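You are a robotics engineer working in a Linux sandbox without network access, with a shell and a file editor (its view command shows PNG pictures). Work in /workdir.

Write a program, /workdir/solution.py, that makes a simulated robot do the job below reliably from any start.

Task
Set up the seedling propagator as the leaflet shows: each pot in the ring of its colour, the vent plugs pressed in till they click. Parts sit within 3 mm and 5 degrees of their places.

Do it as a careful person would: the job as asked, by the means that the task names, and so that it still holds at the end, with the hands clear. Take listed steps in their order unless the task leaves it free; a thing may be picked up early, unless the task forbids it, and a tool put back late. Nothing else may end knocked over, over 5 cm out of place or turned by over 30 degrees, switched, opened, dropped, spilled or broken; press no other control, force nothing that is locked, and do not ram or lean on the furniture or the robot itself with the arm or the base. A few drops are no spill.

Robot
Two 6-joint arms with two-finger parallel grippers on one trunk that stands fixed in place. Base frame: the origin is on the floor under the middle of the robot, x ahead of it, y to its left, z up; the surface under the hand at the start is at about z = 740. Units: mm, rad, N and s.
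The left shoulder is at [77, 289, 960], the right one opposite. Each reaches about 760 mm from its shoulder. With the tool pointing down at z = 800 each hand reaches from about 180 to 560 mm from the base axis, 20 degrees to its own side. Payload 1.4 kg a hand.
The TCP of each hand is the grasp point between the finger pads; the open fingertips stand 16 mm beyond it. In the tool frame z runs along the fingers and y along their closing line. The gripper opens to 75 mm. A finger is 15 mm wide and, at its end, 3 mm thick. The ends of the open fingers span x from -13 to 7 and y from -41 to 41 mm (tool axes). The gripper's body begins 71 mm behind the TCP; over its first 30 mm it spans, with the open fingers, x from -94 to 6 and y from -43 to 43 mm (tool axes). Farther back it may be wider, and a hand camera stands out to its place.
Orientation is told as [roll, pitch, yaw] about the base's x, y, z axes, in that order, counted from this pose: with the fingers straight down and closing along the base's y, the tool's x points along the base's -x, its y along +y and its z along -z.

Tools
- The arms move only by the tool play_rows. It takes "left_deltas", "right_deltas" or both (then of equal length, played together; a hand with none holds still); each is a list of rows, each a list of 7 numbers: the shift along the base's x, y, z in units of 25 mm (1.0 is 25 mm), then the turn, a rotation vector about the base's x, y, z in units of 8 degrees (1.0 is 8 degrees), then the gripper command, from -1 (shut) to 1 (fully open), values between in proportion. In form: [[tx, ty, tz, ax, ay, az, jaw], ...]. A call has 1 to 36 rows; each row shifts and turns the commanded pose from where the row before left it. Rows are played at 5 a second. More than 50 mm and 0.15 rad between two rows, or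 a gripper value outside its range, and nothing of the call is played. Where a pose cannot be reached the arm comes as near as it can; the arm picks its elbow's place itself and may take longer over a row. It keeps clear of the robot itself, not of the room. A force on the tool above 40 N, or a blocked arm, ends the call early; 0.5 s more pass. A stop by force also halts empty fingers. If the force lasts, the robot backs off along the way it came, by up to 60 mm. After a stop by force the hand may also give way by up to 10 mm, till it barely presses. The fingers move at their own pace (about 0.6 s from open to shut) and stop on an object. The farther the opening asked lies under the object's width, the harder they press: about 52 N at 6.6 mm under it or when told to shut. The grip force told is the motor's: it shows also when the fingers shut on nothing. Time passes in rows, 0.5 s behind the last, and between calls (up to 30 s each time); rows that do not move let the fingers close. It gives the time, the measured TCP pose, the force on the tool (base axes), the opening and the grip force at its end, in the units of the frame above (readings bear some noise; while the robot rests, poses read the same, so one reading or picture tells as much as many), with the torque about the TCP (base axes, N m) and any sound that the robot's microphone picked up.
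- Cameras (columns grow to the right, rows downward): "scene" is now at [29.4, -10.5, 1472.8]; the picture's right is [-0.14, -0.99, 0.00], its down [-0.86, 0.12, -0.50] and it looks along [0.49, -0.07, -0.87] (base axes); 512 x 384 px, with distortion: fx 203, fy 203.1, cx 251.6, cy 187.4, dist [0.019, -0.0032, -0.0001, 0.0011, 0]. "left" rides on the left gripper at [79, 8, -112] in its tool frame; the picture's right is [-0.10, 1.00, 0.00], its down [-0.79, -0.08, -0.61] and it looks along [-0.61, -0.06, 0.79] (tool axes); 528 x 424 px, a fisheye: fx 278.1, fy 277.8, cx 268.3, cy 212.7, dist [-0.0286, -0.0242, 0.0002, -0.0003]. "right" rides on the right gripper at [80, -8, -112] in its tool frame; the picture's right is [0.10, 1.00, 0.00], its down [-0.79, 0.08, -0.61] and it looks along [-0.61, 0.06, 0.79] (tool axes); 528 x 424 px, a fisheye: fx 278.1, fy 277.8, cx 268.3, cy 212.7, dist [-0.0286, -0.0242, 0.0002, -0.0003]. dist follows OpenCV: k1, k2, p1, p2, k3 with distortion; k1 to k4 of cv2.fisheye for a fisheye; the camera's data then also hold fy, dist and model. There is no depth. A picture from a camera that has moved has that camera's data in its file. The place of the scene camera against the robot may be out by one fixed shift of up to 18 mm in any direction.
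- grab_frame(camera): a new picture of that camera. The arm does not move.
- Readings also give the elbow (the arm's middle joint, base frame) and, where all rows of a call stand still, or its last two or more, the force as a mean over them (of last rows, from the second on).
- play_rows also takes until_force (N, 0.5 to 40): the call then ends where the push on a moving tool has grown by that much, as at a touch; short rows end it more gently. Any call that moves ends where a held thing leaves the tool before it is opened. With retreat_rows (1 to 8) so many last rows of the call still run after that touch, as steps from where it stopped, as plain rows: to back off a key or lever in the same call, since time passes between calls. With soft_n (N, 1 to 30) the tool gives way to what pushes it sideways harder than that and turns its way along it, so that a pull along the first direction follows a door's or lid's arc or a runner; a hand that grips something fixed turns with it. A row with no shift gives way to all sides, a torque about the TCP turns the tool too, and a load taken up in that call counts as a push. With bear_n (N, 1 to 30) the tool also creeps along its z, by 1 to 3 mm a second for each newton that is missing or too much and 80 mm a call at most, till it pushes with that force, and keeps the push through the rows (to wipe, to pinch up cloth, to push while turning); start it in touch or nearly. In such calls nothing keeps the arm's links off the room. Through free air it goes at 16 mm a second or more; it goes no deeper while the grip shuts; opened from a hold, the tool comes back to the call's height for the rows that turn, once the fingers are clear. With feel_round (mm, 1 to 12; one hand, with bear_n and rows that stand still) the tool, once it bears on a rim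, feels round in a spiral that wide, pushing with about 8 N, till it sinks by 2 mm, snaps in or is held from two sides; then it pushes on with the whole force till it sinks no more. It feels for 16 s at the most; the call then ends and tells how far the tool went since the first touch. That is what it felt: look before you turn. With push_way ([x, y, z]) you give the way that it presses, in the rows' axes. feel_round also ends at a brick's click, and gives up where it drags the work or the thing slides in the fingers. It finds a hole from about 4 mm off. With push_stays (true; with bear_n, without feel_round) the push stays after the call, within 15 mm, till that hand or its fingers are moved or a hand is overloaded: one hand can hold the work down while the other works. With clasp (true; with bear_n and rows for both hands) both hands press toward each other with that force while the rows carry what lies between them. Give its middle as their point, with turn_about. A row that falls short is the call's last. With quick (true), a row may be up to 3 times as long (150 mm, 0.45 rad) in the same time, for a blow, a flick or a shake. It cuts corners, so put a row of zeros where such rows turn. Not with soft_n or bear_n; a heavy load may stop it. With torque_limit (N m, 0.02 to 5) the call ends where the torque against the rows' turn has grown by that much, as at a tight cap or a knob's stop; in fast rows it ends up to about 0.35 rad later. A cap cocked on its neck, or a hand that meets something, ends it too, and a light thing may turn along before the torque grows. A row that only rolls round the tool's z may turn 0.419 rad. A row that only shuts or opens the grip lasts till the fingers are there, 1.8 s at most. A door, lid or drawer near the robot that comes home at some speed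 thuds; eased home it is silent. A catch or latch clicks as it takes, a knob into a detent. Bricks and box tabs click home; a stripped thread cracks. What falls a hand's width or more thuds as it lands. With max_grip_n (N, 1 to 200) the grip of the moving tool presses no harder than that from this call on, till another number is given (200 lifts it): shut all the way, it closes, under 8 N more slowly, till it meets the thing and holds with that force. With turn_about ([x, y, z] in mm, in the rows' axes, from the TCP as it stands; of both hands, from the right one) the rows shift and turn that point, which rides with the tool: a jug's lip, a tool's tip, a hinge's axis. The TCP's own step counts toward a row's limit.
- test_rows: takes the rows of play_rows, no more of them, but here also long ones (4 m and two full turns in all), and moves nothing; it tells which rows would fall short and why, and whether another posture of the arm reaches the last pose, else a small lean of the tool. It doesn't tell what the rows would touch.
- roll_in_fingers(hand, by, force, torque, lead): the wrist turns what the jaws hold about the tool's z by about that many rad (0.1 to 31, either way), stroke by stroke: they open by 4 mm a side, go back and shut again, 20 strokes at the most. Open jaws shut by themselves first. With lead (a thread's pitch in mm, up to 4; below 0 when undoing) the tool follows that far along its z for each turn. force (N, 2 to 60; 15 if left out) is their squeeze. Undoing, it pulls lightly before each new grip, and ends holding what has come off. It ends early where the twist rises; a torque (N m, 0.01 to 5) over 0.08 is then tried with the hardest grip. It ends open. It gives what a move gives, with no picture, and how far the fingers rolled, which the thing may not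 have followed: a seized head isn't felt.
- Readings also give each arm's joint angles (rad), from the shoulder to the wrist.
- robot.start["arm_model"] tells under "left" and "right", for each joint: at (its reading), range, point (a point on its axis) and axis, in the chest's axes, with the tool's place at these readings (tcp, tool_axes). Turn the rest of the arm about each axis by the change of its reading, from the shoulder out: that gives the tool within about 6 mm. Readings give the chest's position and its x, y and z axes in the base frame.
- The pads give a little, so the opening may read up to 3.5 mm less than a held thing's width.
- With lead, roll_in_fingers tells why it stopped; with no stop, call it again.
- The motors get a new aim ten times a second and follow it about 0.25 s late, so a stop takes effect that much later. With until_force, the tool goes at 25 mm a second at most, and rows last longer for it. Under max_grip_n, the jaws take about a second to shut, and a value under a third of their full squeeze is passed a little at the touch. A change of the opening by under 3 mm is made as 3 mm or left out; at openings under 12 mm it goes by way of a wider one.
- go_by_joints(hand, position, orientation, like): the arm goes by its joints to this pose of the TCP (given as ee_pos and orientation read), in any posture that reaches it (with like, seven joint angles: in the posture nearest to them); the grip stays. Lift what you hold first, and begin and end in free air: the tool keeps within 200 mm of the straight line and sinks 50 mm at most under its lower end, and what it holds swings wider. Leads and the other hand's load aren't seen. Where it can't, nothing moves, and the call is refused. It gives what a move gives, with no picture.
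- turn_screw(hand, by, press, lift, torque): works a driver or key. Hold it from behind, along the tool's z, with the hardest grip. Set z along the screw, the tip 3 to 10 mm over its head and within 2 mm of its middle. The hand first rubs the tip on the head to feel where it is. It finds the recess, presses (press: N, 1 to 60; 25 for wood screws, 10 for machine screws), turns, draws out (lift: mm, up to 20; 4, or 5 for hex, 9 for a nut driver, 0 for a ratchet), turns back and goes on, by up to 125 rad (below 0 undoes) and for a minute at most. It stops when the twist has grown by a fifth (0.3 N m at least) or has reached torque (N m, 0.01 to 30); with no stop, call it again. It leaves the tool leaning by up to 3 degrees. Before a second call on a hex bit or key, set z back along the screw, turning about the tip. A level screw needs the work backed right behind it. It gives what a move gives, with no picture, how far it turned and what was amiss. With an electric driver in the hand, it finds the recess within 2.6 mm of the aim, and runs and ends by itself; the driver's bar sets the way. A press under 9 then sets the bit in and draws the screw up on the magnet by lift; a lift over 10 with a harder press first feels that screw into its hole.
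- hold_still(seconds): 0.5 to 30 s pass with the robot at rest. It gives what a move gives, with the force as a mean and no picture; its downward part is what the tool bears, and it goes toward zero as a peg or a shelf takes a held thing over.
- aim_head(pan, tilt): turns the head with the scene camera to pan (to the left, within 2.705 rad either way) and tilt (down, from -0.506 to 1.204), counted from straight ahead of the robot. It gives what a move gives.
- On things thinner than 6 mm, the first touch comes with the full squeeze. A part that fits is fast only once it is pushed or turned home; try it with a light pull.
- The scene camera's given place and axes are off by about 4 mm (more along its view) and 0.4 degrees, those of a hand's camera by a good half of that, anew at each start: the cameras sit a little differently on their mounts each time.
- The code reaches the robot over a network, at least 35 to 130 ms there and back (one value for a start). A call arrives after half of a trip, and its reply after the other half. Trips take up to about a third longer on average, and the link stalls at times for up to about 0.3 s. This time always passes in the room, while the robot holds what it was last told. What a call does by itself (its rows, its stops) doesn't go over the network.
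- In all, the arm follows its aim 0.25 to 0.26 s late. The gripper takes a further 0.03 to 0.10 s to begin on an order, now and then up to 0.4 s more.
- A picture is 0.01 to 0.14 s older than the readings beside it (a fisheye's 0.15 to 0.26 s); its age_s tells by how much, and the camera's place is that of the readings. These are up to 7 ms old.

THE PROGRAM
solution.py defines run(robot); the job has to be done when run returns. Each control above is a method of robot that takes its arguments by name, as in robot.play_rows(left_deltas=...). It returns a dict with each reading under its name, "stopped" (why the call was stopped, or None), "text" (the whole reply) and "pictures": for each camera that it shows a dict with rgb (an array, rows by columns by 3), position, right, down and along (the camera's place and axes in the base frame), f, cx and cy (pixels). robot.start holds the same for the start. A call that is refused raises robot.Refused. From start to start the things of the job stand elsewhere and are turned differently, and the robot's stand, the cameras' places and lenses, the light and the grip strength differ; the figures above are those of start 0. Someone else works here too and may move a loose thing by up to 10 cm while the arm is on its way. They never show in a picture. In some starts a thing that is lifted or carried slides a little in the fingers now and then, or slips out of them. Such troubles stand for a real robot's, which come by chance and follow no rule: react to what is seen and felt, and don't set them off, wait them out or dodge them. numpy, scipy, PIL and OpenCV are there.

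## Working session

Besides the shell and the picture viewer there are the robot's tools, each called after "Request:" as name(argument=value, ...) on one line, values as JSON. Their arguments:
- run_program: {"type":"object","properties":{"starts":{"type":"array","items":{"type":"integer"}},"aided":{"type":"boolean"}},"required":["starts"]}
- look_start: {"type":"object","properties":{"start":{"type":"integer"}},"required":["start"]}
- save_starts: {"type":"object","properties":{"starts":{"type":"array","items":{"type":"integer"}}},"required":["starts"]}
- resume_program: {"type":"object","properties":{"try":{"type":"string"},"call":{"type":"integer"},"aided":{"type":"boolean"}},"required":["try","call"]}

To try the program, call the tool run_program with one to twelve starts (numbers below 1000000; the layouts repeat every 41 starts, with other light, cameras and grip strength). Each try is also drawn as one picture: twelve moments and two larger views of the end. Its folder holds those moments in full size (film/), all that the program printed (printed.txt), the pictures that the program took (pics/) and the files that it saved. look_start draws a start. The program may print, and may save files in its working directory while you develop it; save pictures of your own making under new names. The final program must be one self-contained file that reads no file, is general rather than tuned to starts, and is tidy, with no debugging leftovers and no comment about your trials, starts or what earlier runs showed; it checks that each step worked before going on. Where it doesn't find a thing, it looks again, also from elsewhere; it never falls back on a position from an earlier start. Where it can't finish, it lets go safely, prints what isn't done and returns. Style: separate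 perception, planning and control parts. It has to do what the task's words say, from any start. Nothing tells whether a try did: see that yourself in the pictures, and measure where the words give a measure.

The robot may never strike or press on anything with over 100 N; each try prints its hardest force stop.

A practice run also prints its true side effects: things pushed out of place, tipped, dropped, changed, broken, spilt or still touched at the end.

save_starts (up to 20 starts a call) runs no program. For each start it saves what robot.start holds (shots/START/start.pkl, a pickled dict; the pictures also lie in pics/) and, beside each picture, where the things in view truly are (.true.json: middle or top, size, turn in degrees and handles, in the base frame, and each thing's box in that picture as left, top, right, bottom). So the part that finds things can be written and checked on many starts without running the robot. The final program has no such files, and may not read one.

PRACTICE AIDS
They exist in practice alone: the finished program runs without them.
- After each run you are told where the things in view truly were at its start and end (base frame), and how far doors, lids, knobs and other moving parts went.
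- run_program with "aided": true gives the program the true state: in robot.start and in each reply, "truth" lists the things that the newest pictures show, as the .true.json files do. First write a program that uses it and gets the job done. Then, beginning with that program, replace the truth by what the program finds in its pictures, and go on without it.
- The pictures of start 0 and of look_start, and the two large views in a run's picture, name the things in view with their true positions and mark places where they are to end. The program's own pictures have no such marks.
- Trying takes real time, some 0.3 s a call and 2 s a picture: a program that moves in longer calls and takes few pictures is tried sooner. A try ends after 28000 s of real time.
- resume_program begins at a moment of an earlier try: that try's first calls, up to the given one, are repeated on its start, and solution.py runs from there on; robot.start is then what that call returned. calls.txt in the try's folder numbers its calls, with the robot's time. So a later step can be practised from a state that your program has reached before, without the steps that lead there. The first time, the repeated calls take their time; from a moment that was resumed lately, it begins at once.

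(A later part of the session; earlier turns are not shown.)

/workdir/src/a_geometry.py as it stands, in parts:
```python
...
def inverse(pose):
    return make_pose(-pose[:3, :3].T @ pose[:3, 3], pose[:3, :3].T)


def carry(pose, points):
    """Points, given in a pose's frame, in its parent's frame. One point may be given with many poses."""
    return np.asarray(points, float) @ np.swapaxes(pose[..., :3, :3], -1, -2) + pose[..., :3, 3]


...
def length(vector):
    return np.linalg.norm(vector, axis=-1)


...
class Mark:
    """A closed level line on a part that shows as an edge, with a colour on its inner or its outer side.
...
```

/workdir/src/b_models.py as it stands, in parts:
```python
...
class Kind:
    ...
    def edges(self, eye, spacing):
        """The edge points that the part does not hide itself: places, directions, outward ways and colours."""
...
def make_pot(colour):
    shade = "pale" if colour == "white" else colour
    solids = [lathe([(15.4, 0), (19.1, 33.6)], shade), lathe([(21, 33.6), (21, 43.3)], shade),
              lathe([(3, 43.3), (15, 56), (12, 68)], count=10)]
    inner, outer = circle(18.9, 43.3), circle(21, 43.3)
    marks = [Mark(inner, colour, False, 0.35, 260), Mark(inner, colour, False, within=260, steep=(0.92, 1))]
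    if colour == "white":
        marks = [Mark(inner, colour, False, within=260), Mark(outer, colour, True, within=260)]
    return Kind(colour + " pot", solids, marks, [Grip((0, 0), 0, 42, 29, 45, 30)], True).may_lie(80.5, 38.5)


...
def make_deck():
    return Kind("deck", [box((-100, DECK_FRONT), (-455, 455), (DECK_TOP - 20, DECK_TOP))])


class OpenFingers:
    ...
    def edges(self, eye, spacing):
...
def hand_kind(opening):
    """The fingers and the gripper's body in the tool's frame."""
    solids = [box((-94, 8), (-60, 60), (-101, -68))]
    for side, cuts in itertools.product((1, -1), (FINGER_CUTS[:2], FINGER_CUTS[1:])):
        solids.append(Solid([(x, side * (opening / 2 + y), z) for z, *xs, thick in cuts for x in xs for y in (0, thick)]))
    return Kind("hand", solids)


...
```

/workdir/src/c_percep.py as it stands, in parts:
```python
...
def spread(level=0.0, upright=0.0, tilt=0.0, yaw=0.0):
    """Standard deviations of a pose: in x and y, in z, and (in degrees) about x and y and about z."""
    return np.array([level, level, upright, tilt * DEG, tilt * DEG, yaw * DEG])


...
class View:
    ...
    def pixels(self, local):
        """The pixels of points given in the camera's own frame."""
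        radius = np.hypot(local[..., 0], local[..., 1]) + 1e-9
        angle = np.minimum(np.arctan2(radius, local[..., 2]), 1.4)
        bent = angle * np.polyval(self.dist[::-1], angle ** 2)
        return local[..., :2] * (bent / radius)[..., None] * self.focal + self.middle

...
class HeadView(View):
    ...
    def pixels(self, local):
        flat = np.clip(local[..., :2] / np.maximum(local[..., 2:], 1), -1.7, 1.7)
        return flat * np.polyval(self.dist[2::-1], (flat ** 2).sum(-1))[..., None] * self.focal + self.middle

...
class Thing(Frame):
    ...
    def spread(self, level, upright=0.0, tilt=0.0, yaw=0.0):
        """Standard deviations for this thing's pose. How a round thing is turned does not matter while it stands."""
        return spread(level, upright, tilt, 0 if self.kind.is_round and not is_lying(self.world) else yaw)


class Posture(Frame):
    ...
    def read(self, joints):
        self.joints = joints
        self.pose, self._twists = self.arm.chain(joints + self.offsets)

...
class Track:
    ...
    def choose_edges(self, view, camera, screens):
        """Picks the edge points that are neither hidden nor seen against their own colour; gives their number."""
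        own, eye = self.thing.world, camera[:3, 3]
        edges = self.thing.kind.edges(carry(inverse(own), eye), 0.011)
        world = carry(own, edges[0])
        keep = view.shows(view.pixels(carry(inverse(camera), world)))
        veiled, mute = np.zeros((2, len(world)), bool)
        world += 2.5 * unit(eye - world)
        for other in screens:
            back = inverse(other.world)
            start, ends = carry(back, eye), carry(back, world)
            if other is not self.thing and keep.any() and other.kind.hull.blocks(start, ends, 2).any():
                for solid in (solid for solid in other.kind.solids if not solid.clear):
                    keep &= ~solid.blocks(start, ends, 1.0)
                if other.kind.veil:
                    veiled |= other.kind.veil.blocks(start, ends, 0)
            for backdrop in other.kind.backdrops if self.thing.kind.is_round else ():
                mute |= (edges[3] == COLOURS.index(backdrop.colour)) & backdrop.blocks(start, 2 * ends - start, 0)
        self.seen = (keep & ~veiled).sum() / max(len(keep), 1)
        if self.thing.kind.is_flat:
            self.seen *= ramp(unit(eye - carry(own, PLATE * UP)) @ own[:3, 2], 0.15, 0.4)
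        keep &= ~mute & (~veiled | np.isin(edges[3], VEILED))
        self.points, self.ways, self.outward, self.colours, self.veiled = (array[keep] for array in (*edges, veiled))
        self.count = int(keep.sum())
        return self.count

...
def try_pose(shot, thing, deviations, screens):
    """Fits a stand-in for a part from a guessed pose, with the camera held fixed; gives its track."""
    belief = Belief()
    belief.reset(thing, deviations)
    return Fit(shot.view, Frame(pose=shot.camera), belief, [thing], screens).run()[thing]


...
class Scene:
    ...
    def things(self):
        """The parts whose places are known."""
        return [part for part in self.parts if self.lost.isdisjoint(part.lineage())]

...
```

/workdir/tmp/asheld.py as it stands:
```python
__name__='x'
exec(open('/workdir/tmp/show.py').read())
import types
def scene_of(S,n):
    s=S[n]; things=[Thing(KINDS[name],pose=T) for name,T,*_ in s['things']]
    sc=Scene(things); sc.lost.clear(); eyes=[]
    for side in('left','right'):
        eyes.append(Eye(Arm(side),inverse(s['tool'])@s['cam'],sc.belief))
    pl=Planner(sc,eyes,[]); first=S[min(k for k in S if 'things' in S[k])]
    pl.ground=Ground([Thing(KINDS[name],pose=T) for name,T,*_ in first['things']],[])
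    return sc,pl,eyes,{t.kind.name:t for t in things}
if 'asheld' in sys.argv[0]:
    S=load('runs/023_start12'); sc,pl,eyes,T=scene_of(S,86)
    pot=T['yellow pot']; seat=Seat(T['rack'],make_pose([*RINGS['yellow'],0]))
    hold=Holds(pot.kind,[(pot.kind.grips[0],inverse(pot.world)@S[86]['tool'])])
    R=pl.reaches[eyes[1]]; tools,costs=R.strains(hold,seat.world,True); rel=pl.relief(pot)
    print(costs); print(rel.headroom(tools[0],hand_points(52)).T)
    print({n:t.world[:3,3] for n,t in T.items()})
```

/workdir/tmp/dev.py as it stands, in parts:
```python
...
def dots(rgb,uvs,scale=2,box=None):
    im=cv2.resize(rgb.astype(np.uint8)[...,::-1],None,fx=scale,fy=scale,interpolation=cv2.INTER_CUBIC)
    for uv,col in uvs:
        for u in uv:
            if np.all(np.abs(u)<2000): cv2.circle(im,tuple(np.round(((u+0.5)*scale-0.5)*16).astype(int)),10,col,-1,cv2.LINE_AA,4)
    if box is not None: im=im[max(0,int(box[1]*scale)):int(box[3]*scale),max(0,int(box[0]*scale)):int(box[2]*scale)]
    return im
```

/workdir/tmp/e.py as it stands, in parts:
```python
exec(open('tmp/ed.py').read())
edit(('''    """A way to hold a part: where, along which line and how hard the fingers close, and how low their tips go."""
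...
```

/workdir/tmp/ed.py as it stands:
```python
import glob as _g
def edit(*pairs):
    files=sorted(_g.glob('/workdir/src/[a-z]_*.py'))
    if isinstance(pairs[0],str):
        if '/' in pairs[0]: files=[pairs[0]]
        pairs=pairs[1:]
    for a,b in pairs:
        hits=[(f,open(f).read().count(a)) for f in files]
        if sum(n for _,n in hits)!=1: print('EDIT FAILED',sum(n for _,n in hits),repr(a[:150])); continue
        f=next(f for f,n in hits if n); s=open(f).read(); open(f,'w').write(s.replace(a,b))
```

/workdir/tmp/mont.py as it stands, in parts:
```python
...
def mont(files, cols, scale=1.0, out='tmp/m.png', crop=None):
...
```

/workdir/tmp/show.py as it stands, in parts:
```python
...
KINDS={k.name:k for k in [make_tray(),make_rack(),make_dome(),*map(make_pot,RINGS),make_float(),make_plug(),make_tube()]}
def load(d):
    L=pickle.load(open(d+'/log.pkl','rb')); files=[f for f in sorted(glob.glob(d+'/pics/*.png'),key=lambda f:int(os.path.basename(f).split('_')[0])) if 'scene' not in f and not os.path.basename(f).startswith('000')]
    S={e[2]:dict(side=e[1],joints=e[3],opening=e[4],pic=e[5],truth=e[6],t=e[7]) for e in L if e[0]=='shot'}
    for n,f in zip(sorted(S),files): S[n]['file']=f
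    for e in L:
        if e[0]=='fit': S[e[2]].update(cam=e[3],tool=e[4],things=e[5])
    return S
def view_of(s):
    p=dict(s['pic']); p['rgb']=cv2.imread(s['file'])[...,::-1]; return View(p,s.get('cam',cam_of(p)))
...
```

```bash
cd /workdir && awk '$1>=970 && $1<=1440' runs/030_start16/dbg.txt | cut -c1-260 | head -120; cat tmp/show.py
```

```text
 970.4    lower 0.16 [ 2.4 -0.1  0.9][-0.  -0.4  0. ] [-0.9 -0.1  0.4]
 971.5    lower -3 [-1.5 -0.2  0.9][-0.   0.5 -0. ] [1.1 0.  0. ]
 971.5   #143 m7 yellow pot 6/0.00 e[ 1.9  0.1 -0.4]t0.4/2 rack 435/0.92 e[ 1.7  0.4 -0.1]y-0.4t0.2/0
 971.5 down [-2.  -0.4  0.3][-0.1  0.6 -0. ] fault 2.09 [1.1 0.  0. ]
 976.1   #144 m3 yellow pot 24/0.94 e[2.  0.9 1. ]t0.4/0 rack 436/0.94 e[ 2.   0.5 -0.1]y-0.3t0.2/0
 976.1 released [-2.7 -1.2 -0.1][-0.3  0.5  0. ] fault 2.94
 976.1 DONE yellow pot
 976.1 MOVE orange pot right w 42 tilt 10 cost 0.2 from [ 480. -418.  740.] to [371. -99. 744.] cpu 123
 986.4   #145 m2 orange pot 60/0.81 e[-0.9 -1.  -0. ]t0.0/0 rack 4/0.00 e[ 1.7  0.4 -0.1]y-0.3t0.2/0
 988.9   #146 m1 orange pot 86/0.78 e[-0.7 -1.  -0. ]t0.0/0 rack 0/0.00 e[ 1.7  0.3 -0.1]y-0.4t0.2/0
 990.8   #147 m1 orange pot 98/0.89 e[-0.5 -1.  -0. ]t0.0/0 rack 0/0.00 e[ 1.6  0.2 -0.1]y-0.4t0.2/0
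 992.2 grasp miss [ 0.6  0.6 -0. ][-0.1 -0.1  0.1]
 994.0 closed 40.8 42
 994.0   #148 m2 orange pot 78/0.92 e[-0.2 -0.7 -0. ]t0.2/0 rack 0/0.00 e[ 1.6  0.3 -0.1]y-0.4t0.2/0
 995.7   #149 m1 orange pot 78/0.93 e[ 0.3 -0.2 -0.5]t0.5/0 rack 0/0.00 e[ 1.6  0.2 -0.1]y-0.4t0.2/0
1005.1   #150 m2 orange pot 56/0.80 e[ 1.5 -0.3 -0.2]t1.4/1 rack 355/0.95 e[ 1.4  0.  -0.1]y-0.5t0.2/0
1008.7   #151 m2 orange pot 30/0.81 e[ 1.3 -0.3 -0.2]t0.3/0 rack 353/0.94 e[ 1.3 -0.1 -0.1]y-0.5t0.2/0
1008.7 align [ 0.3 -1.1 -1. ][ 0.   0.4 -0. ]
1010.5 entered [ 0.5 -0.3  1.4][-0.6  0.8  0. ] [ 1.2  1.1 -0.2]
1011.7    lower 17.14 [  1.    0.1 -16. ][ 0.2 -0.2 -0. ] [-0.1 -1.  -0.7]
1012.9    lower 13.64 [  0.2  -1.  -14.4][-0.4  0.1  0. ] [0.5 1.2 0. ]
1014.0    lower 10.14 [ 2.1 -0.1 -9.3][-0.2  0.5  0. ] [ 0.7  1.3 -0.2]
1015.2    lower 6.64 [ 1.1 -0.3 -5.2][-0.2 -0.1  0. ] [-0.3 -0.5 -0.8]
1016.4    lower 3.14 [ 0.4  0.1 -3.2][-0.1  0.4 -0. ] [ 0.8  0.6 -1. ]
1017.6    lower -0.36 [-0.2 -0.2 -0.8][-0.4  0.1  0. ] [-1.8 -0.4  1.7]
1018.7    lower -3 [ 0.8 -1.1 -0.4][-0.4  0.3  0. ] [1.3 1.1 3.5]
1018.7   #152 m8 orange pot 8/0.00 e[ 1.2 -0.3  0.3]t0.4/1 rack 337/0.87 e[ 1.2 -0.1 -0.1]y-0.5t0.2/0
1018.7 down [ 0.3 -0.4 -0.4][-0.4  0.3  0. ] fault 0.81 [1.3 1.1 3.5]
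1023.1   #153 m3 orange pot 22/0.41 e[2.  0.2 1.1]t0.3/0 rack 368/0.90 e[ 1.5 -0.  -0.1]y-0.4t0.2/0
1023.1    refit 22/0.30/t0 22/0.32/t0 False
1023.1 released [-0.3 -0.7 -1.3][-0.1  0.5 -0. ] fault 1.59
1023.1 SEARCH orange pot
1030.7   #154 m2 orange pot 15/0.40 e[ 1.2 -0.1  1.9]t0.8/0
1030.7    refit 16/0.59/t1 15/0.65/t0 False
1030.7    sightings
1046.3   #155 m3 orange pot 15/0.13 e[2.3 0.5 1.9]t0.8/0
1046.3    refit 15/0.53/t1 14/0.57/t1 False
1046.3    sightings
1066.5   #156 m4 orange pot 15/0.33 e[1.1 1.1 1.9]t0.8/0
1066.5    refit 16/0.44/t1 16/0.44/t1 False
1066.5    sightings
1123.7    sightings 0.35/[ 388. -727.]t80
1123.7 survey tray[ 391. -158.] rack[ 392. -158.] dome[576. 216.] yellow pot[ 416. -216.] blue pot[525.  21.] float[ 392. -159.] plug[330.  70.] plug[263. 188.] white pot[ 435. -343.] tube[ 392. -159.]
1192.4    sightings 0.39/[ 388. -728.]t80
1192.4 survey tray[ 391. -158.] rack[ 392. -158.] dome[576. 216.] yellow pot[ 416. -217.] blue pot[524.  21.] orange pot[ 385. -731.] float[ 392. -159.] plug[329.  70.] plug[262. 188.] white pot[ 435. -343.] tube[ 392. -159.]
1192.4 MOVE white pot right w 42 tilt 10 cost 0.21 from [ 435. -343.  740.] to [ 359. -211.  744.] cpu 169
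1224.6   #181 m28 white pot 131/0.93 e[ 1.2 -0.4  0.9]t0.4/0 rack 274/0.89 e[ 2.2  0.3 -0. ]y-0.2t0.2/0
1227.2   #182 m1 white pot 157/0.86 e[ 1.2 -0.4  0.9]t0.4/0 rack 188/0.87 e[ 2.2  0.3 -0. ]y-0.2t0.2/0 BAD blue pot:0.14
1229.1   #183 m1 white pot 174/0.72 e[ 1.1 -0.5  0.9]t0.4/0 rack 140/0.80 e[ 2.3  0.2 -0. ]y-0.2t0.2/0
1229.1 grasp miss [ 0.5 -0.5  1.4][-0.1 -0.1 -0.3]
1231.2 closed 40.8 42
1231.2   #184 m1 white pot 142/0.78 e[ 0.9 -1.1  0.9]t0.3/0 rack 142/0.80 e[ 2.4  0.3 -0. ]y-0.3t0.2/0
1233.4   #185 m1 white pot 141/0.77 e[ 0.2 -1.   0.6]t0.1/0 rack 187/0.84 e[ 2.6  0.5 -0. ]y-0.3t0.2/0
1240.9   #186 m1 white pot 89/0.76 e[ 1.9  0.3 -0. ]t0.9/1 rack 279/0.82 e[ 2.2 -0.4 -0. ]y-0.3t0.2/0
1245.2   #187 m3 white pot 61/0.80 e[ 1.2 -0.7  0.6]t0.2/0 rack 256/0.82 e[ 2.1 -0.7 -0. ]y-0.2t0.2/0
1245.2 align [-0.2 -0.7  0.5][ 0.   0.4 -0. ]
1247.0 entered [0.6 0.2 1.9][-0.1  0.8 -0. ] [0.3 0.1 0. ]
1248.2    lower 16.59 [  1.1   0.2 -16.8][ 0.  0. -0.] [-0.5 -0.3 -0.2]
1249.4    lower 13.09 [ -0.5  -0.7 -13.7][-0.3  0.8  0. ] [ 1.5  1.  -0.3]
1250.5    lower 9.59 [ 0.6  0.5 -9.1][ 0.2 -0.1 -0. ] [-1.1 -0.7 -0.5]
1251.7    lower 6.09 [-1.1 -0.9 -7.8][-0.2  0.5  0. ] [ 1.3 -0.6 -0.3]
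1252.9    lower 2.59 [-0.9  0.5 -2.5][ 0.2  0.2 -0. ] [-0.5  0.  -0.8]
1254.1    lower -0.91 [-1.4 -0.5 -0.1][-0.2  0.7  0. ] [ 0.3  0.8 -0.9]
1255.2    lower -3 [-0.7 -0.7  0.6][-0.2  0.3  0. ] [-2.5 -1.1  0.8]
1255.2   #188 m8 white pot 29/0.72 e[1.6 0.6 1. ]t1.2/0 rack 208/0.83 e[ 2.1 -0.6 -0. ]y-0.2t0.2/0
1255.2    refit 29/0.74/t3 27/0.90/t11 False
1255.2 down [-1.1 -0.2  0.1][-0.4  1.3  0. ] fault 1.25 [-2.5 -1.1  0.8]
1260.0   #189 m3 white pot 33/0.99 e[ 0.6 -0.6  1.6]t1.2/0 rack 261/0.83 e[ 2.1 -0.6 -0. ]y-0.2t0.2/0
1260.0 released [-1.1 -0.1 -0.5][-0.5  1.3  0. ] fault 1.46
1260.0 DONE white pot
1260.0 MOVE orange pot right w 42 tilt 70 cost 9.01 from [ 385. -731.  755.] to [ 526. -340.  755.] cpu 186
1281.7   #190 m2 orange pot 77/0.44 e[  36.9 -664.   -17.2]t80.5/0
1284.7   #191 m1 orange pot 96/0.21 e[  36.9 -664.   -17.2]t80.5/0
1286.2 AGAIN
1286.2   #192 m1 orange pot 98/0.35 e[  36.9 -664.   -17.2]t80.5/0
1288.2   #193 m1 orange pot 111/0.14 e[  36.9 -664.   -17.2]t80.5/0
1289.8 AGAIN
1289.8   #194 m1 orange pot 110/0.20 e[  36.9 -664.   -17.2]t80.5/0
1289.8 MISHAP the orange pot is not where it was
1289.8 SEARCH orange pot
1299.1   #195 m2 orange pot 54/0.24 e[  36.9 -664.   -17.2]t80.5/0
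1299.1    sightings
1306.2   #196 m1 orange pot 54/0.28 e[  36.9 -664.   -17.2]t80.5/0
1306.2    sightings
1312.2   #197 m1 orange pot 47/0.24 e[  36.9 -664.   -17.2]t80.5/0
1312.2    sightings
1365.2    sightings
1365.2 survey tray[ 391. -159.] rack[ 392. -158.] dome[576. 215.] yellow pot[ 416. -217.] blue pot[525.  20.] float[ 392. -160.] plug[329.  69.] plug[263. 188.] white pot[ 360. -211.] tube[ 392. -160.]
1433.2    sightings 0.33/[ 388. -729.]t80
1433.2 survey tray[ 391. -159.] rack[ 392. -158.] dome[575. 215.] yellow pot[ 416. -217.] blue pot[524.  21.] float[ 392. -159.] plug[329.  70.] plug[262. 188.] white pot[ 360. -211.] tube[ 392. -159.]
1433.2 Traceback (most recent call last):
1433.2 END cpu 215 pics 221
# usage: show.py rundir scale cols n[:name[:half]] ...   overlays of fitted models on the n-th shot (name prefixed by ! = no dots)
exec(open('/workdir/tmp/dev.py').read())
KINDS={k.name:k for k in [make_tray(),make_rack(),make_dome(),*map(make_pot,RINGS),make_float(),make_plug(),make_tube()]}
def load(d):
    L=pickle.load(open(d+'/log.pkl','rb')); files=[f for f in sorted(glob.glob(d+'/pics/*.png'),key=lambda f:int(os.path.basename(f).split('_')[0])) if 'scene' not in f and not os.path.basename(f).startswith('000')]
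    S={e[2]:dict(side=e[1],joints=e[3],opening=e[4],pic=e[5],truth=e[6],t=e[7]) for e in L if e[0]=='shot'}
    for n,f in zip(sorted(S),files): S[n]['file']=f
    for e in L:
        if e[0]=='fit': S[e[2]].update(cam=e[3],tool=e[4],things=e[5])
    return S
def view_of(s):
    p=dict(s['pic']); p['rgb']=cv2.imread(s['file'])[...,::-1]; return View(p,s.get('cam',cam_of(p)))
if __name__=='__main__':
    d=sys.argv[1]; S=load(d if '/' in d else 'runs/'+d); sc=float(sys.argv[2]); ims=[]
    for a in sys.argv[4:]:
        a=a.split(':'); s=S[int(a[0])]; v=view_of(s); uv=[]; box=None; plain=len(a)>1 and a[1].startswith('!')
        for name,T,c,m,f,_ in s.get('things',[]):
            P=KINDS[name].edges(carry(inverse(T),s['cam'][:3,3]),0.02)[0]; px=v.pixels(carry(inverse(s['cam'])@T,P))
            if c and not plain: uv.append((px,(0,0,255) if m>0.42 else (255,0,255)))
            if len(a)>1 and name.startswith(a[1].strip('!')) and c:
                ctr=v.pixels(carry(inverse(s['cam'])@T,KINDS[name].hull.centre)); h=float(a[2]) if len(a)>2 else 150
                if box is None or c>cbest: box=(ctr[0]-h,ctr[1]-h*0.8,ctr[0]+h,ctr[1]+h*0.8); cbest=c
        k=sc*150/(float(a[2]) if len(a)>2 else 150) if box else sc
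        im=dots(v.rgb,uv,k,box); cv2.putText(im,a[0],(4,16),0,0.55,(0,255,255),2); ims.append(im)
    mont(ims,int(sys.argv[3]))
```

```bash
cd /workdir && python tmp/show.py 030_start16 1.5 4 153:orange:90 154:orange:90 155:orange:90 156:orange:90 '153:!orange:90' '154:!orange:90' '155:!orange:90' '156:!orange:90'
```

```text
(no output)
```

View /workdir/tmp/m.png

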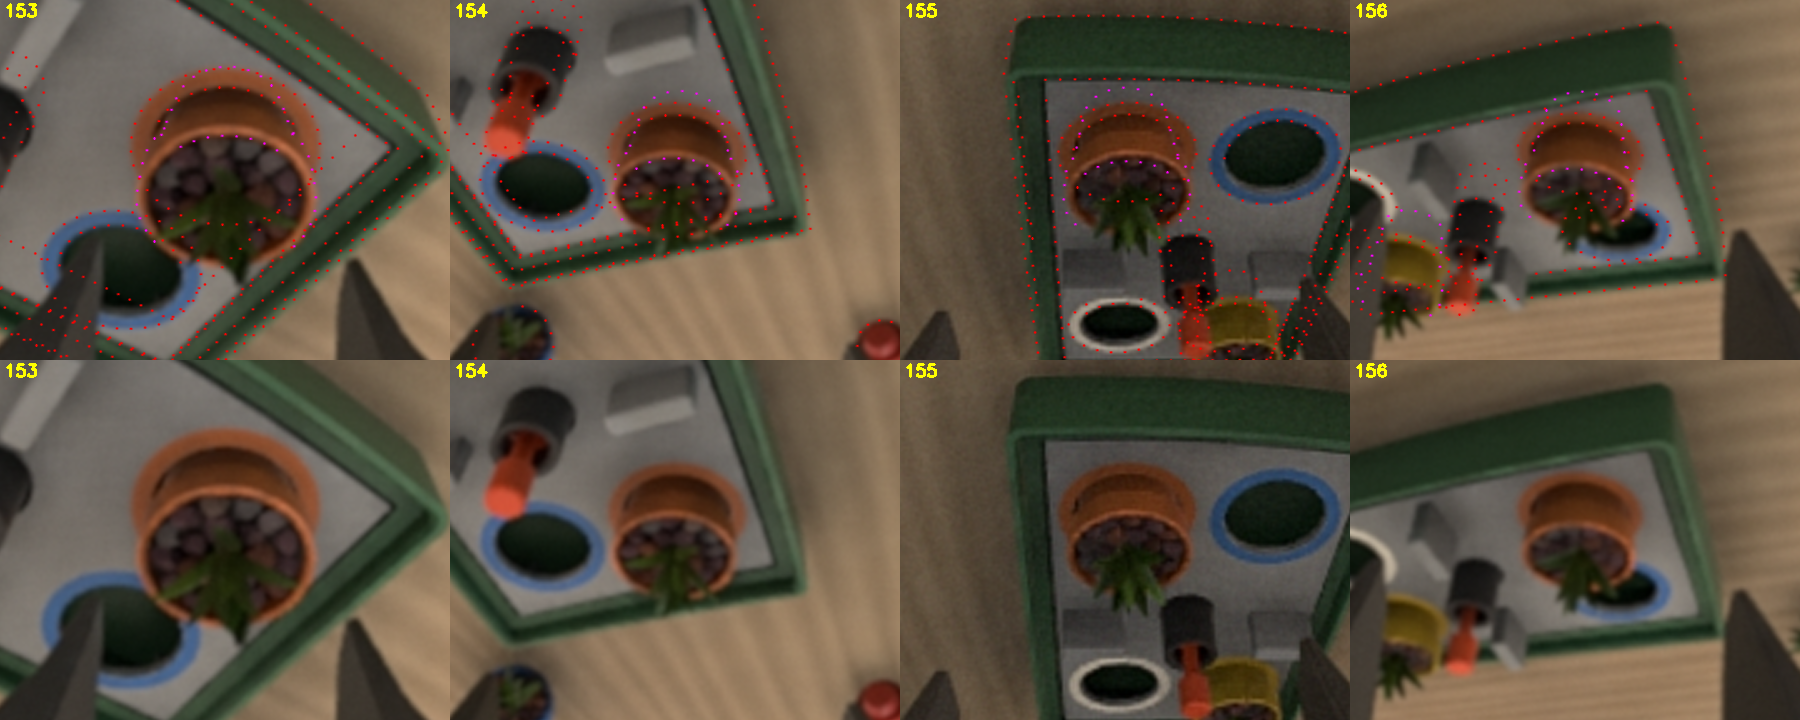

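```bash
cd /workdir && cat tmp/dev.py; cat tmp/seatedtest.py; cat tmp/tubere.py; ls runs | awk -F_ '{print $1}' | uniq -c | tail -8
```

```text
import os,glob,pickle,json,sys,time
for _f in sorted(glob.glob(os.environ.get('SRC','/workdir/src')+'/[a-z]_*.py')): exec(compile(open(_f).read(),_f,'exec'))
sys.path.insert(0,'/workdir/tmp'); from mont import mont
np.set_printoptions(precision=2,suppress=True,linewidth=170)
LAY=pickle.load(open('/workdir/tmp/layouts.pkl','rb'))
NAMES={'green water tray':'tray','grey pot rack':'rack','clear dome':'dome','black gauge tube':'tube','orange float':'float','red vent plug':'plug',**{c+' seedling pot':c+' pot' for c in RINGS}}
def truth(s): return [(NAMES[t['name']],make_pose([*t['centre'][:2],740],about_z(t['yaw']*DEG))) for t in LAY[s%41] if t['name'] in NAMES]
def cam_of(p): return make_pose(p['position'],turn(turn_vector(np.array([p['right'],p['down'],p['along']],float).T)))
def tool_of(r,s): return make_pose(r[s+'_ee_pos'],Rotation.from_euler('xyz',r[s+'_orientation']).as_matrix()@FINGERS_DOWN)
def dots(rgb,uvs,scale=2,box=None):
    im=cv2.resize(rgb.astype(np.uint8)[...,::-1],None,fx=scale,fy=scale,interpolation=cv2.INTER_CUBIC)
    for uv,col in uvs:
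        for u in uv:
            if np.all(np.abs(u)<2000): cv2.circle(im,tuple(np.round(((u+0.5)*scale-0.5)*16).astype(int)),10,col,-1,cv2.LINE_AA,4)
    if box is not None: im=im[max(0,int(box[1]*scale)):int(box[3]*scale),max(0,int(box[0]*scale)):int(box[2]*scale)]
    return im
import sys; args=sys.argv[1:]; __name__='x'
exec(open('/workdir/tmp/show.py').read())
res=collections.defaultdict(list)
for run in args:
    S=load('runs/'+run)
    for n,s in S.items():
        if 'things' not in s or n%2: continue
        things=[Thing(KINDS[name],pose=T) for name,T,*_ in s['things']]; by={t.kind.name:t for t in things}
        rack=by['rack']
        if length(rack.pose[:3,3]-by['tray'].pose[:3,3])>7 or length(by['dome'].pose[:2,3]-rack.pose[:2,3])<150 or length(s['cam'][:3,3]-rack.pose[:3,3])>330: continue
        class Sh: view=view_of(s); camera=s['cam']
        hand=Thing(hand_kind(round(s['opening'])),pose=s['tool'])
        for c,xy in RINGS.items():
            pot=by[c+' pot']; seat=rack.pose@make_pose([*xy,0]); d=length(pot.pose[:3,3]-seat[:3,3])
            if 6<d<70: continue
            k=try_pose(Sh,Thing(pot.kind,pose=seat),spread(1.5,1,1),[t for t in things if t is not pot]+[hand,Thing(make_deck())])
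            if k.in_view>0.5 and (k.match<0.6 if d<=6 else k.match>0.45): print(run,n,c,round(d),k.count,round(k.match,2),round(k.in_view,2))
            if k.in_view>0.5: res[c,d<=6].append(k.match)
            else: res[c,d<=6,'hid'].append(0)
for key in sorted(k for k in res if len(k)==2):
    v=np.array(res[key]); print(key,len(v),'hidden',len(res[(*key,'hid')]),np.percentile(v,[0,5,25,50,75,95,100]))
# replays the in-hand tracking of the tube over logged shots (camera and rack as logged)
exec(open('/workdir/tmp/asheld.py').read().split("if 'asheld'")[0])
import re
name=sys.argv[1]; nm=[k for k,v in NAMES.items() if v==name][0]; allerr=[]
for d in sys.argv[2:]:
  T=open(f'runs/{d}/dbg.txt').read(); S=load('runs/'+d)
  for blk in T.split(' MOVE ')[1:]:
    if not blk.startswith(name) or ' down [' not in blk: continue
    L=blk.splitlines(); i0=[i for i,l in enumerate(L) if ' closed ' in l][0]; i1=[i for i,l in enumerate(L) if ' down [' in l][0]
    ns=[int(m[1]) for l in L[i0:i1] for m in [re.search(r' #(\d+) ',l)] if m]; out=[]; tool=Frame(); th=None; B=Belief()
    for k,n in enumerate(ns):
        s=S[n]; tool.pose=s['tool']; W=[Thing(KINDS[k_],pose=T_) for k_,T_,*_ in s['things']]; own=[t for t in W if t.kind.name==name][0]
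        if th is None: th=Thing(own.kind,tool,inverse(s['tool'])@own.world); B.reset(th,IN_HAND)
        if k in(1,2) or n==ns[-1]: B.loosen(th,SLIDING,PAD_MIDDLE)
        B.loosen(th,th.spread(0.08))
        t=Fit(view_of(s),Frame(pose=s['cam']),B,[th],[x for x in W if x is not own]+[Thing(hand_kind(round(s['opening'])),pose=s['tool'])]).run()[th]
        TT={NAMES.get(x['name']):x for x in s['truth']}
        if k>=3 and name in TT and 'rack' in TT:
            rk=[x for x in W if x.kind.name=='rack'][0]; e=(th.middle-TT[name]['centre'])-(carry(rk.world,22*UP)-TT['rack']['centre']); ah=unit((th.middle-s['cam'][:3,3])*[1,1,0])
            out.append([e@ah,e@np.cross(UP,ah),e[2],t.match,t.count,lean(th.world)/DEG-TT[name]['tilt']])
    allerr.append(out[-1]); allerr.append(out[-2])
    if np.abs(out[-1][:3]).max()>1.6: print(d,np.array(out[-1]).round(1))
np.set_printoptions(precision=2); print(np.mean(allerr,0),np.std(allerr,0))
      8 023
      1 024
      2 025
      2 026
      1 027
      6 028
     10 029
      4 030
```

```bash
cd /workdir && export OMP_NUM_THREADS=1 OPENBLAS_NUM_THREADS=1 && cat > tmp/pts.py <<'EOF'
# usage: pts.py run name half n n n : standalone fit of a thing in logged shots, shows used points (green good, red bad)
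import sys; args=sys.argv[1:]; __name__='x'
exec(open('/workdir/tmp/show.py').read())
S=load('runs/'+args[0]); name=args[1]; half=float(args[2]); ims=[]
for n in map(int,args[3:]):
    s=S[n]; things=[Thing(KINDS[k],pose=T) for k,T,*_ in s['things']]; own=max([(c,i) for i,(k,T,c,*_) in enumerate(s['things']) if k.startswith(name)])[1]; own=things[own]
    class Sh: view=view_of(s); camera=s['cam']
    hand=Thing(hand_kind(round(s['opening'])),pose=s['tool'])
    g=Thing(own.kind,pose=own.pose); k=try_pose(Sh,g,g.spread(1,1,1,1),[t for t in things if t is not own]+[hand,Thing(make_deck())])
    px=Sh.view.pixels(carry(inverse(s['cam'])@g.world,k.points)); ok=(k.weights>0.3)&(length(px-k.found)<1.2)
    c=Sh.view.pixels(carry(inverse(s['cam']),g.middle)); print(n,k.count,round(k.match,2),round(k.seen,2),round(k.in_view,2),'fill',round(k.fill,2),'dist',length(s['cam'][:3,3]-g.middle).round())
    ims.append(dots(Sh.view.rgb,[(px[ok],(0,255,0)),(px[~ok],(0,0,255)),(k.found[~ok],(255,255,0))],220/half,(c[0]-half,c[1]-half,c[0]+half,c[1]+half)))
mont(ims,4)
EOF
python tmp/pts.py 030_start16 orange 55 153 154 155 156; python tmp/seatedtest.py 029_start43 029_start48 029_start50 029_start57 029_start59 030_start16 030_start7| tail -40
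```

```text
153 22 0.31 0.67 0.84 fill 0.92 dist 171.0
154 16 0.6 0.64 0.62 fill 0.67 dist 241.0
155 15 0.53 0.63 0.58 fill 1.0 dist 239.0
156 16 0.44 0.64 0.62 fill 0.84 dist 264.0
029_start57 70 orange 1 21 0.58 0.77
029_start57 82 orange 1 17 0.58 0.66
029_start59 22 orange 256 45 0.67 0.95
029_start59 28 blue 282 17 0.63 0.66
029_start59 28 orange 255 24 0.85 0.95
029_start59 32 blue 283 14 1.0 0.57
029_start59 34 blue 283 29 0.49 0.9
029_start59 34 orange 255 27 0.72 0.6
029_start59 36 blue 283 22 0.69 0.86
029_start59 36 orange 255 24 0.85 0.59
029_start59 38 orange 255 14 0.91 0.56
029_start59 40 orange 255 31 0.52 0.92
029_start59 60 orange 1 15 0.57 0.58
029_start59 66 orange 1 18 0.41 0.7
029_start59 80 orange 1 15 0.18 0.6
030_start16 74 yellow 216 23 0.46 0.86
030_start16 74 blue 160 22 0.49 0.84
030_start16 74 orange 338 46 0.63 0.96
030_start16 88 blue 160 15 0.72 0.59
030_start16 90 blue 160 14 0.66 0.55
030_start16 96 orange 338 21 0.47 0.81
030_start16 122 blue 160 13 0.86 0.51
030_start16 124 blue 160 19 0.63 0.75
030_start16 126 orange 338 51 0.52 0.85
030_start16 138 blue 160 32 0.51 0.64
030_start16 140 blue 160 28 0.62 0.61
030_start16 156 orange 2 16 0.47 0.55
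030_start16 186 orange 631 16 0.56 0.6
030_start7 94 orange 280 20 0.58 0.8
030_start7 112 yellow 145 18 1.0 0.79
030_start7 114 yellow 146 72 0.61 1.0
030_start7 150 orange 1 18 0.54 0.55
('blue', np.False_) 58 hidden 106 [0.   0.05 0.1  0.2  0.58 0.76 1.  ]
('blue', np.True_) 20 hidden 19 [0.51 0.61 0.8  0.88 0.91 1.   1.  ]
('orange', np.False_) 48 hidden 68 [0.   0.   0.02 0.1  0.52 0.85 0.92]
('orange', np.True_) 37 hidden 49 [0.18 0.33 0.59 0.83 0.9  0.97 1.  ]
('white', np.False_) 79 hidden 79 [0.05 0.09 0.16 0.22 0.28 0.34 0.4 ]
('white', np.True_) 20 hidden 21 [0.76 0.78 0.97 1.   1.   1.   1.  ]
('yellow', np.False_) 47 hidden 60 [0.   0.   0.05 0.09 0.13 0.65 1.  ]
('yellow', np.True_) 39 hidden 55 [0.78 0.78 0.88 0.92 0.97 1.   1.  ]
```

View /workdir/tmp/m.png

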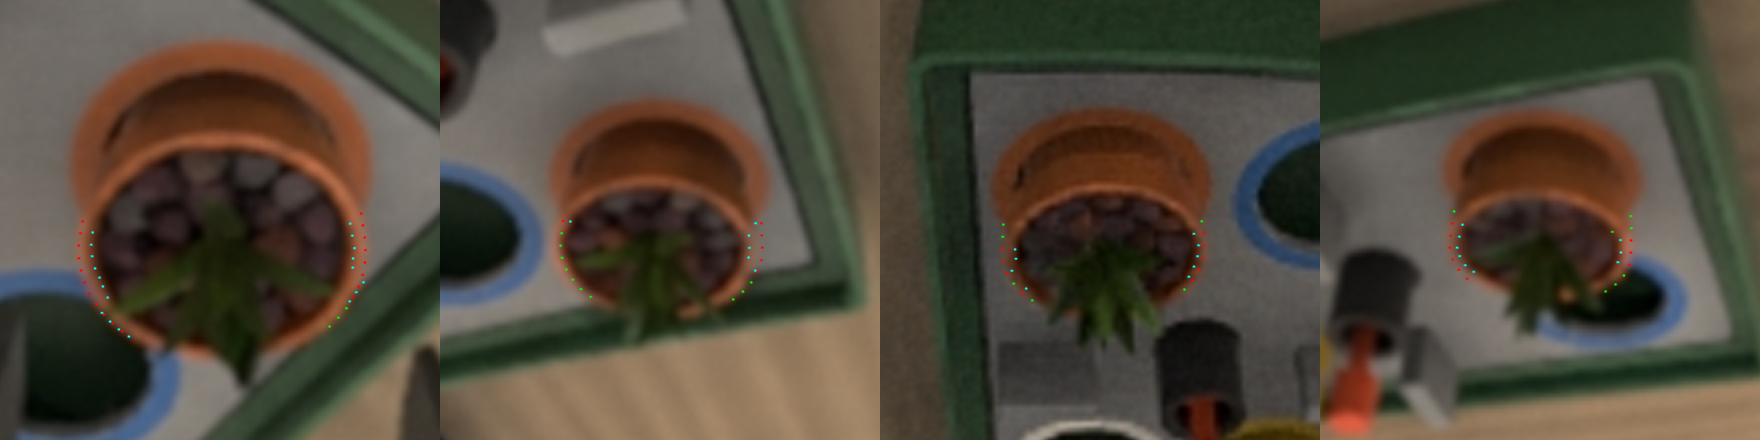

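```bash
cd /workdir && export OMP_NUM_THREADS=1 OPENBLAS_NUM_THREADS=1 && cp -r src tmp/src_030 && R="029_start43 029_start48 029_start50 029_start57 029_start59 029_start61 029_start65 029_start68 029_start45 028_start22 028_start5 028_start25" && echo $R > tmp/R && for c in orange blue; do python tmp/tubere.py "$c pot" $R & done; wait; for c in yellow white; do python tmp/tubere.py "$c pot" $R & done; wait; grep -n "edges(" src/*.py tmp/show.py tmp/asheld.py
```

```text
028_start5 [ 2.4  0.5 -1.   0.8 38.  -1.1]
[ 0.27  0.11 -0.16  0.64 25.   -0.28] [ 0.81  0.38  0.59  0.41 16.3   0.43]
029_start57 [ 1.1  1.1 -3.3  0.   7.  -2.7]
028_start5 [ 2.7  0.8 -3.1  0.   7.  -1.1]
[ 0.48  0.11 -0.65  0.55 26.46 -0.62] [ 1.11  0.41  1.3   0.43 18.15  0.7 ]
029_start48 [ 2.  -0.2 -1.   0.   7.  -0.6]
029_start65 [ 2.2 -0.4 -0.6  0.7 16.  -0.6]
028_start5 [ 2.5  0.3 -1.6  0.9 18.  -1.5]
028_start25 [-1.5  0.1  2.4  0.9 11.  -0.8]
[ 0.65  0.1   0.07  0.75 29.96 -0.73] [ 1.09  0.36  1.16  0.34 19.13  0.62]
029_start50 [-1.7 -0.4  2.3  0.9 80.   0.3]
029_start68 [-0.   0.5  1.7  0.8 39.   0.4]
[-0.2   0.13  0.93  0.84 54.21 -0.33] [ 0.56  0.39  0.73  0.08 22.38  0.55]
src/b_models.py:71:    def edges(self, eye, spacing):
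src/b_models.py:190:    def edges(self, eye, spacing):
src/c_percep.py:236:    def choose_edges(self, view, camera, screens):
src/c_percep.py:239:        edges = self.thing.kind.edges(carry(inverse(own), eye), 0.011)
src/c_percep.py:306:                tracks = [track for track in tracks if track.choose_edges(self.view, self.camera.world, self.screens) >= 10]
src/c_percep.py:308:                self._find_edges(track, reach, self._best_shift(track) if search and k == 0 else 0)
src/c_percep.py:337:    def _find_edges(self, track, reach, shift):
src/c_percep.py:414:        points, _, outward, colours = kind.edges(carry(inverse(rest.pose), [-280 * standing, 0, 400]), 0.012)
src/c_percep.py:544:        track.choose_edges(shot.view, tool @ shot.eye.camera.pose, self.screens(shot, thing, tool))
tmp/show.py:18:            P=KINDS[name].edges(carry(inverse(T),s['cam'][:3,3]),0.02)[0]; px=v.pixels(carry(inverse(s['cam'])@T,P))
```

```bash
cd /workdir && export OMP_NUM_THREADS=1 OPENBLAS_NUM_THREADS=1 && R=$(cat tmp/R) && rm -rf /tmp/v1 /tmp/v2 /tmp/v3 && for v in v1 v2 v3; do cp -r src /tmp/$v; done && python - <<'EOF'
import re
def sub(f,a,b):
    s=open(f).read(); assert a in s,(f,a); open(f,'w').write(s.replace(a,b))
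sub('/tmp/v1/b_models.py','''marks = [Mark(inner, colour, False, 0.35, 260), Mark''','''marks = [Mark(inner, "light", False, 0.35, 260), Mark''')
for v in('v2','v3'):
    sub(f'/tmp/{v}/c_percep.py','''        keep &= ~mute & (''','''        mute &= edges[2][:, 2] != 0
        keep &= ~mute & (''')
sub('/tmp/v3/b_models.py','''False, 0.35, 260), Mark''','''False, 0.12, 280), Mark''')
EOF
for v in v1 v2 v3; do echo == $v; for c in orange blue; do (SRC=/tmp/$v python tmp/tubere.py "$c pot" $R | tail -1 | sed "s/^/$c /") & done; wait; for c in yellow white; do (SRC=/tmp/$v python tmp/tubere.py "$c pot" $R | tail -1| sed "s/^/$c /") & done; wait; done
```

```text
== v1
blue [ 0.19  0.12 -0.04  0.95 38.71 -0.13] [0.83 0.38 0.67 0.05 9.52 0.63]
orange [ 0.34  0.11 -0.59  0.93 38.25 -0.32] [ 0.95  0.4   1.11  0.06 10.1   1.07]
white [-0.2   0.13  0.93  0.84 54.21 -0.33] [ 0.56  0.39  0.73  0.08 22.38  0.55]
yellow [ 0.57  0.1   0.14  0.94 40.79 -0.7 ] [ 1.1   0.36  1.19  0.04 10.84  0.66]
== v2
orange [ 0.49  0.13 -0.73  0.91 38.12 -0.61] [ 1.11  0.42  1.36  0.08 10.32  0.68]
blue [ 0.25  0.12 -0.1   0.92 38.79 -0.15] [0.81 0.39 0.65 0.06 9.42 0.64]
yellow [ 0.62  0.1   0.1   0.93 40.71 -0.7 ] [ 1.09  0.36  1.16  0.05 10.73  0.66]
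white [-0.24  0.13  0.96  0.89 88.46 -0.4 ] [0.56 0.39 0.72 0.07 5.19 0.53]
== v3
blue [ 0.39  0.14 -0.26  0.91 45.38 -0.04] [0.83 0.4  0.71 0.05 8.36 0.67]
orange [ 0.53  0.12 -0.83  0.9  43.88 -0.55] [1.   0.4  1.33 0.09 9.78 0.76]
yellow [ 0.67  0.1   0.05  0.93 45.79 -0.65] [ 0.98  0.35  1.03  0.04 10.43  0.69]
white [-0.24  0.13  0.96  0.89 88.46 -0.4 ] [0.56 0.39 0.72 0.07 5.19 0.53]
```

```bash
cd /workdir && export OMP_NUM_THREADS=1 OPENBLAS_NUM_THREADS=1 && R=$(cat tmp/R) && python - <<'EOF'
exec(open('tmp/ed.py').read())
edit(('''marks = [Mark(inner, colour, False, 0.35, 260), Mark''','''marks = [Mark(inner, "light", False, 0.2, 290), Mark'''))
EOF
for c in orange blue; do (python tmp/tubere.py "$c pot" $R | tail -1 | sed "s/^/$c /") & done; wait;  python tmp/seatedtest.py 029_start43 029_start48 029_start50 029_start57 029_start59 030_start16 030_start7| tail -8; python tmp/pts.py 030_start16 orange 55 153 154 155 156; cp tmp/m.png tmp/m1.png; python tmp/show.py 030_start16 1 3 190:orange:200 '190:!orange:200' '195:!orange:200'; python -c "
import cv2,numpy as np
a=cv2.imread('tmp/m1.png');b=cv2.imread('tmp/m.png');w=max(a.shape[1],b.shape[1]);p=lambda x:np.pad(x,((0,0),(0,w-x.shape[1]),(0,0)));cv2.imwrite('tmp/m.png',np.vstack([p(a),p(b)]))"
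```

```text
blue [ 0.27  0.13 -0.11  0.95 43.29 -0.04] [0.81 0.39 0.71 0.04 8.55 0.66]
orange [ 0.34  0.11 -0.57  0.93 42.08 -0.28] [0.98 0.4  1.11 0.05 9.83 1.1 ]
('blue', np.False_) 76 hidden 88 [0.02 0.08 0.14 0.19 0.29 0.91 0.99]
('blue', np.True_) 23 hidden 16 [0.75 0.79 0.89 0.91 0.95 1.   1.  ]
('orange', np.False_) 54 hidden 62 [0.   0.04 0.09 0.21 0.6  0.93 0.96]
('orange', np.True_) 43 hidden 43 [0.29 0.42 0.75 0.9  0.96 1.   1.  ]
('white', np.False_) 79 hidden 79 [0.05 0.09 0.16 0.22 0.28 0.34 0.4 ]
('white', np.True_) 20 hidden 21 [0.76 0.78 0.97 1.   1.   1.   1.  ]
('yellow', np.False_) 56 hidden 51 [0.   0.05 0.1  0.15 0.21 0.84 1.  ]
('yellow', np.True_) 51 hidden 43 [0.83 0.86 0.93 0.96 0.98 1.   1.  ]
153 43 0.7 0.7 0.93 fill 0.93 dist 170.0
154 33 0.23 0.66 0.89 fill 0.57 dist 241.0
155 31 0.49 0.64 0.88 fill 1.0 dist 240.0
156 29 0.72 0.64 0.88 fill 0.81 dist 264.0
```

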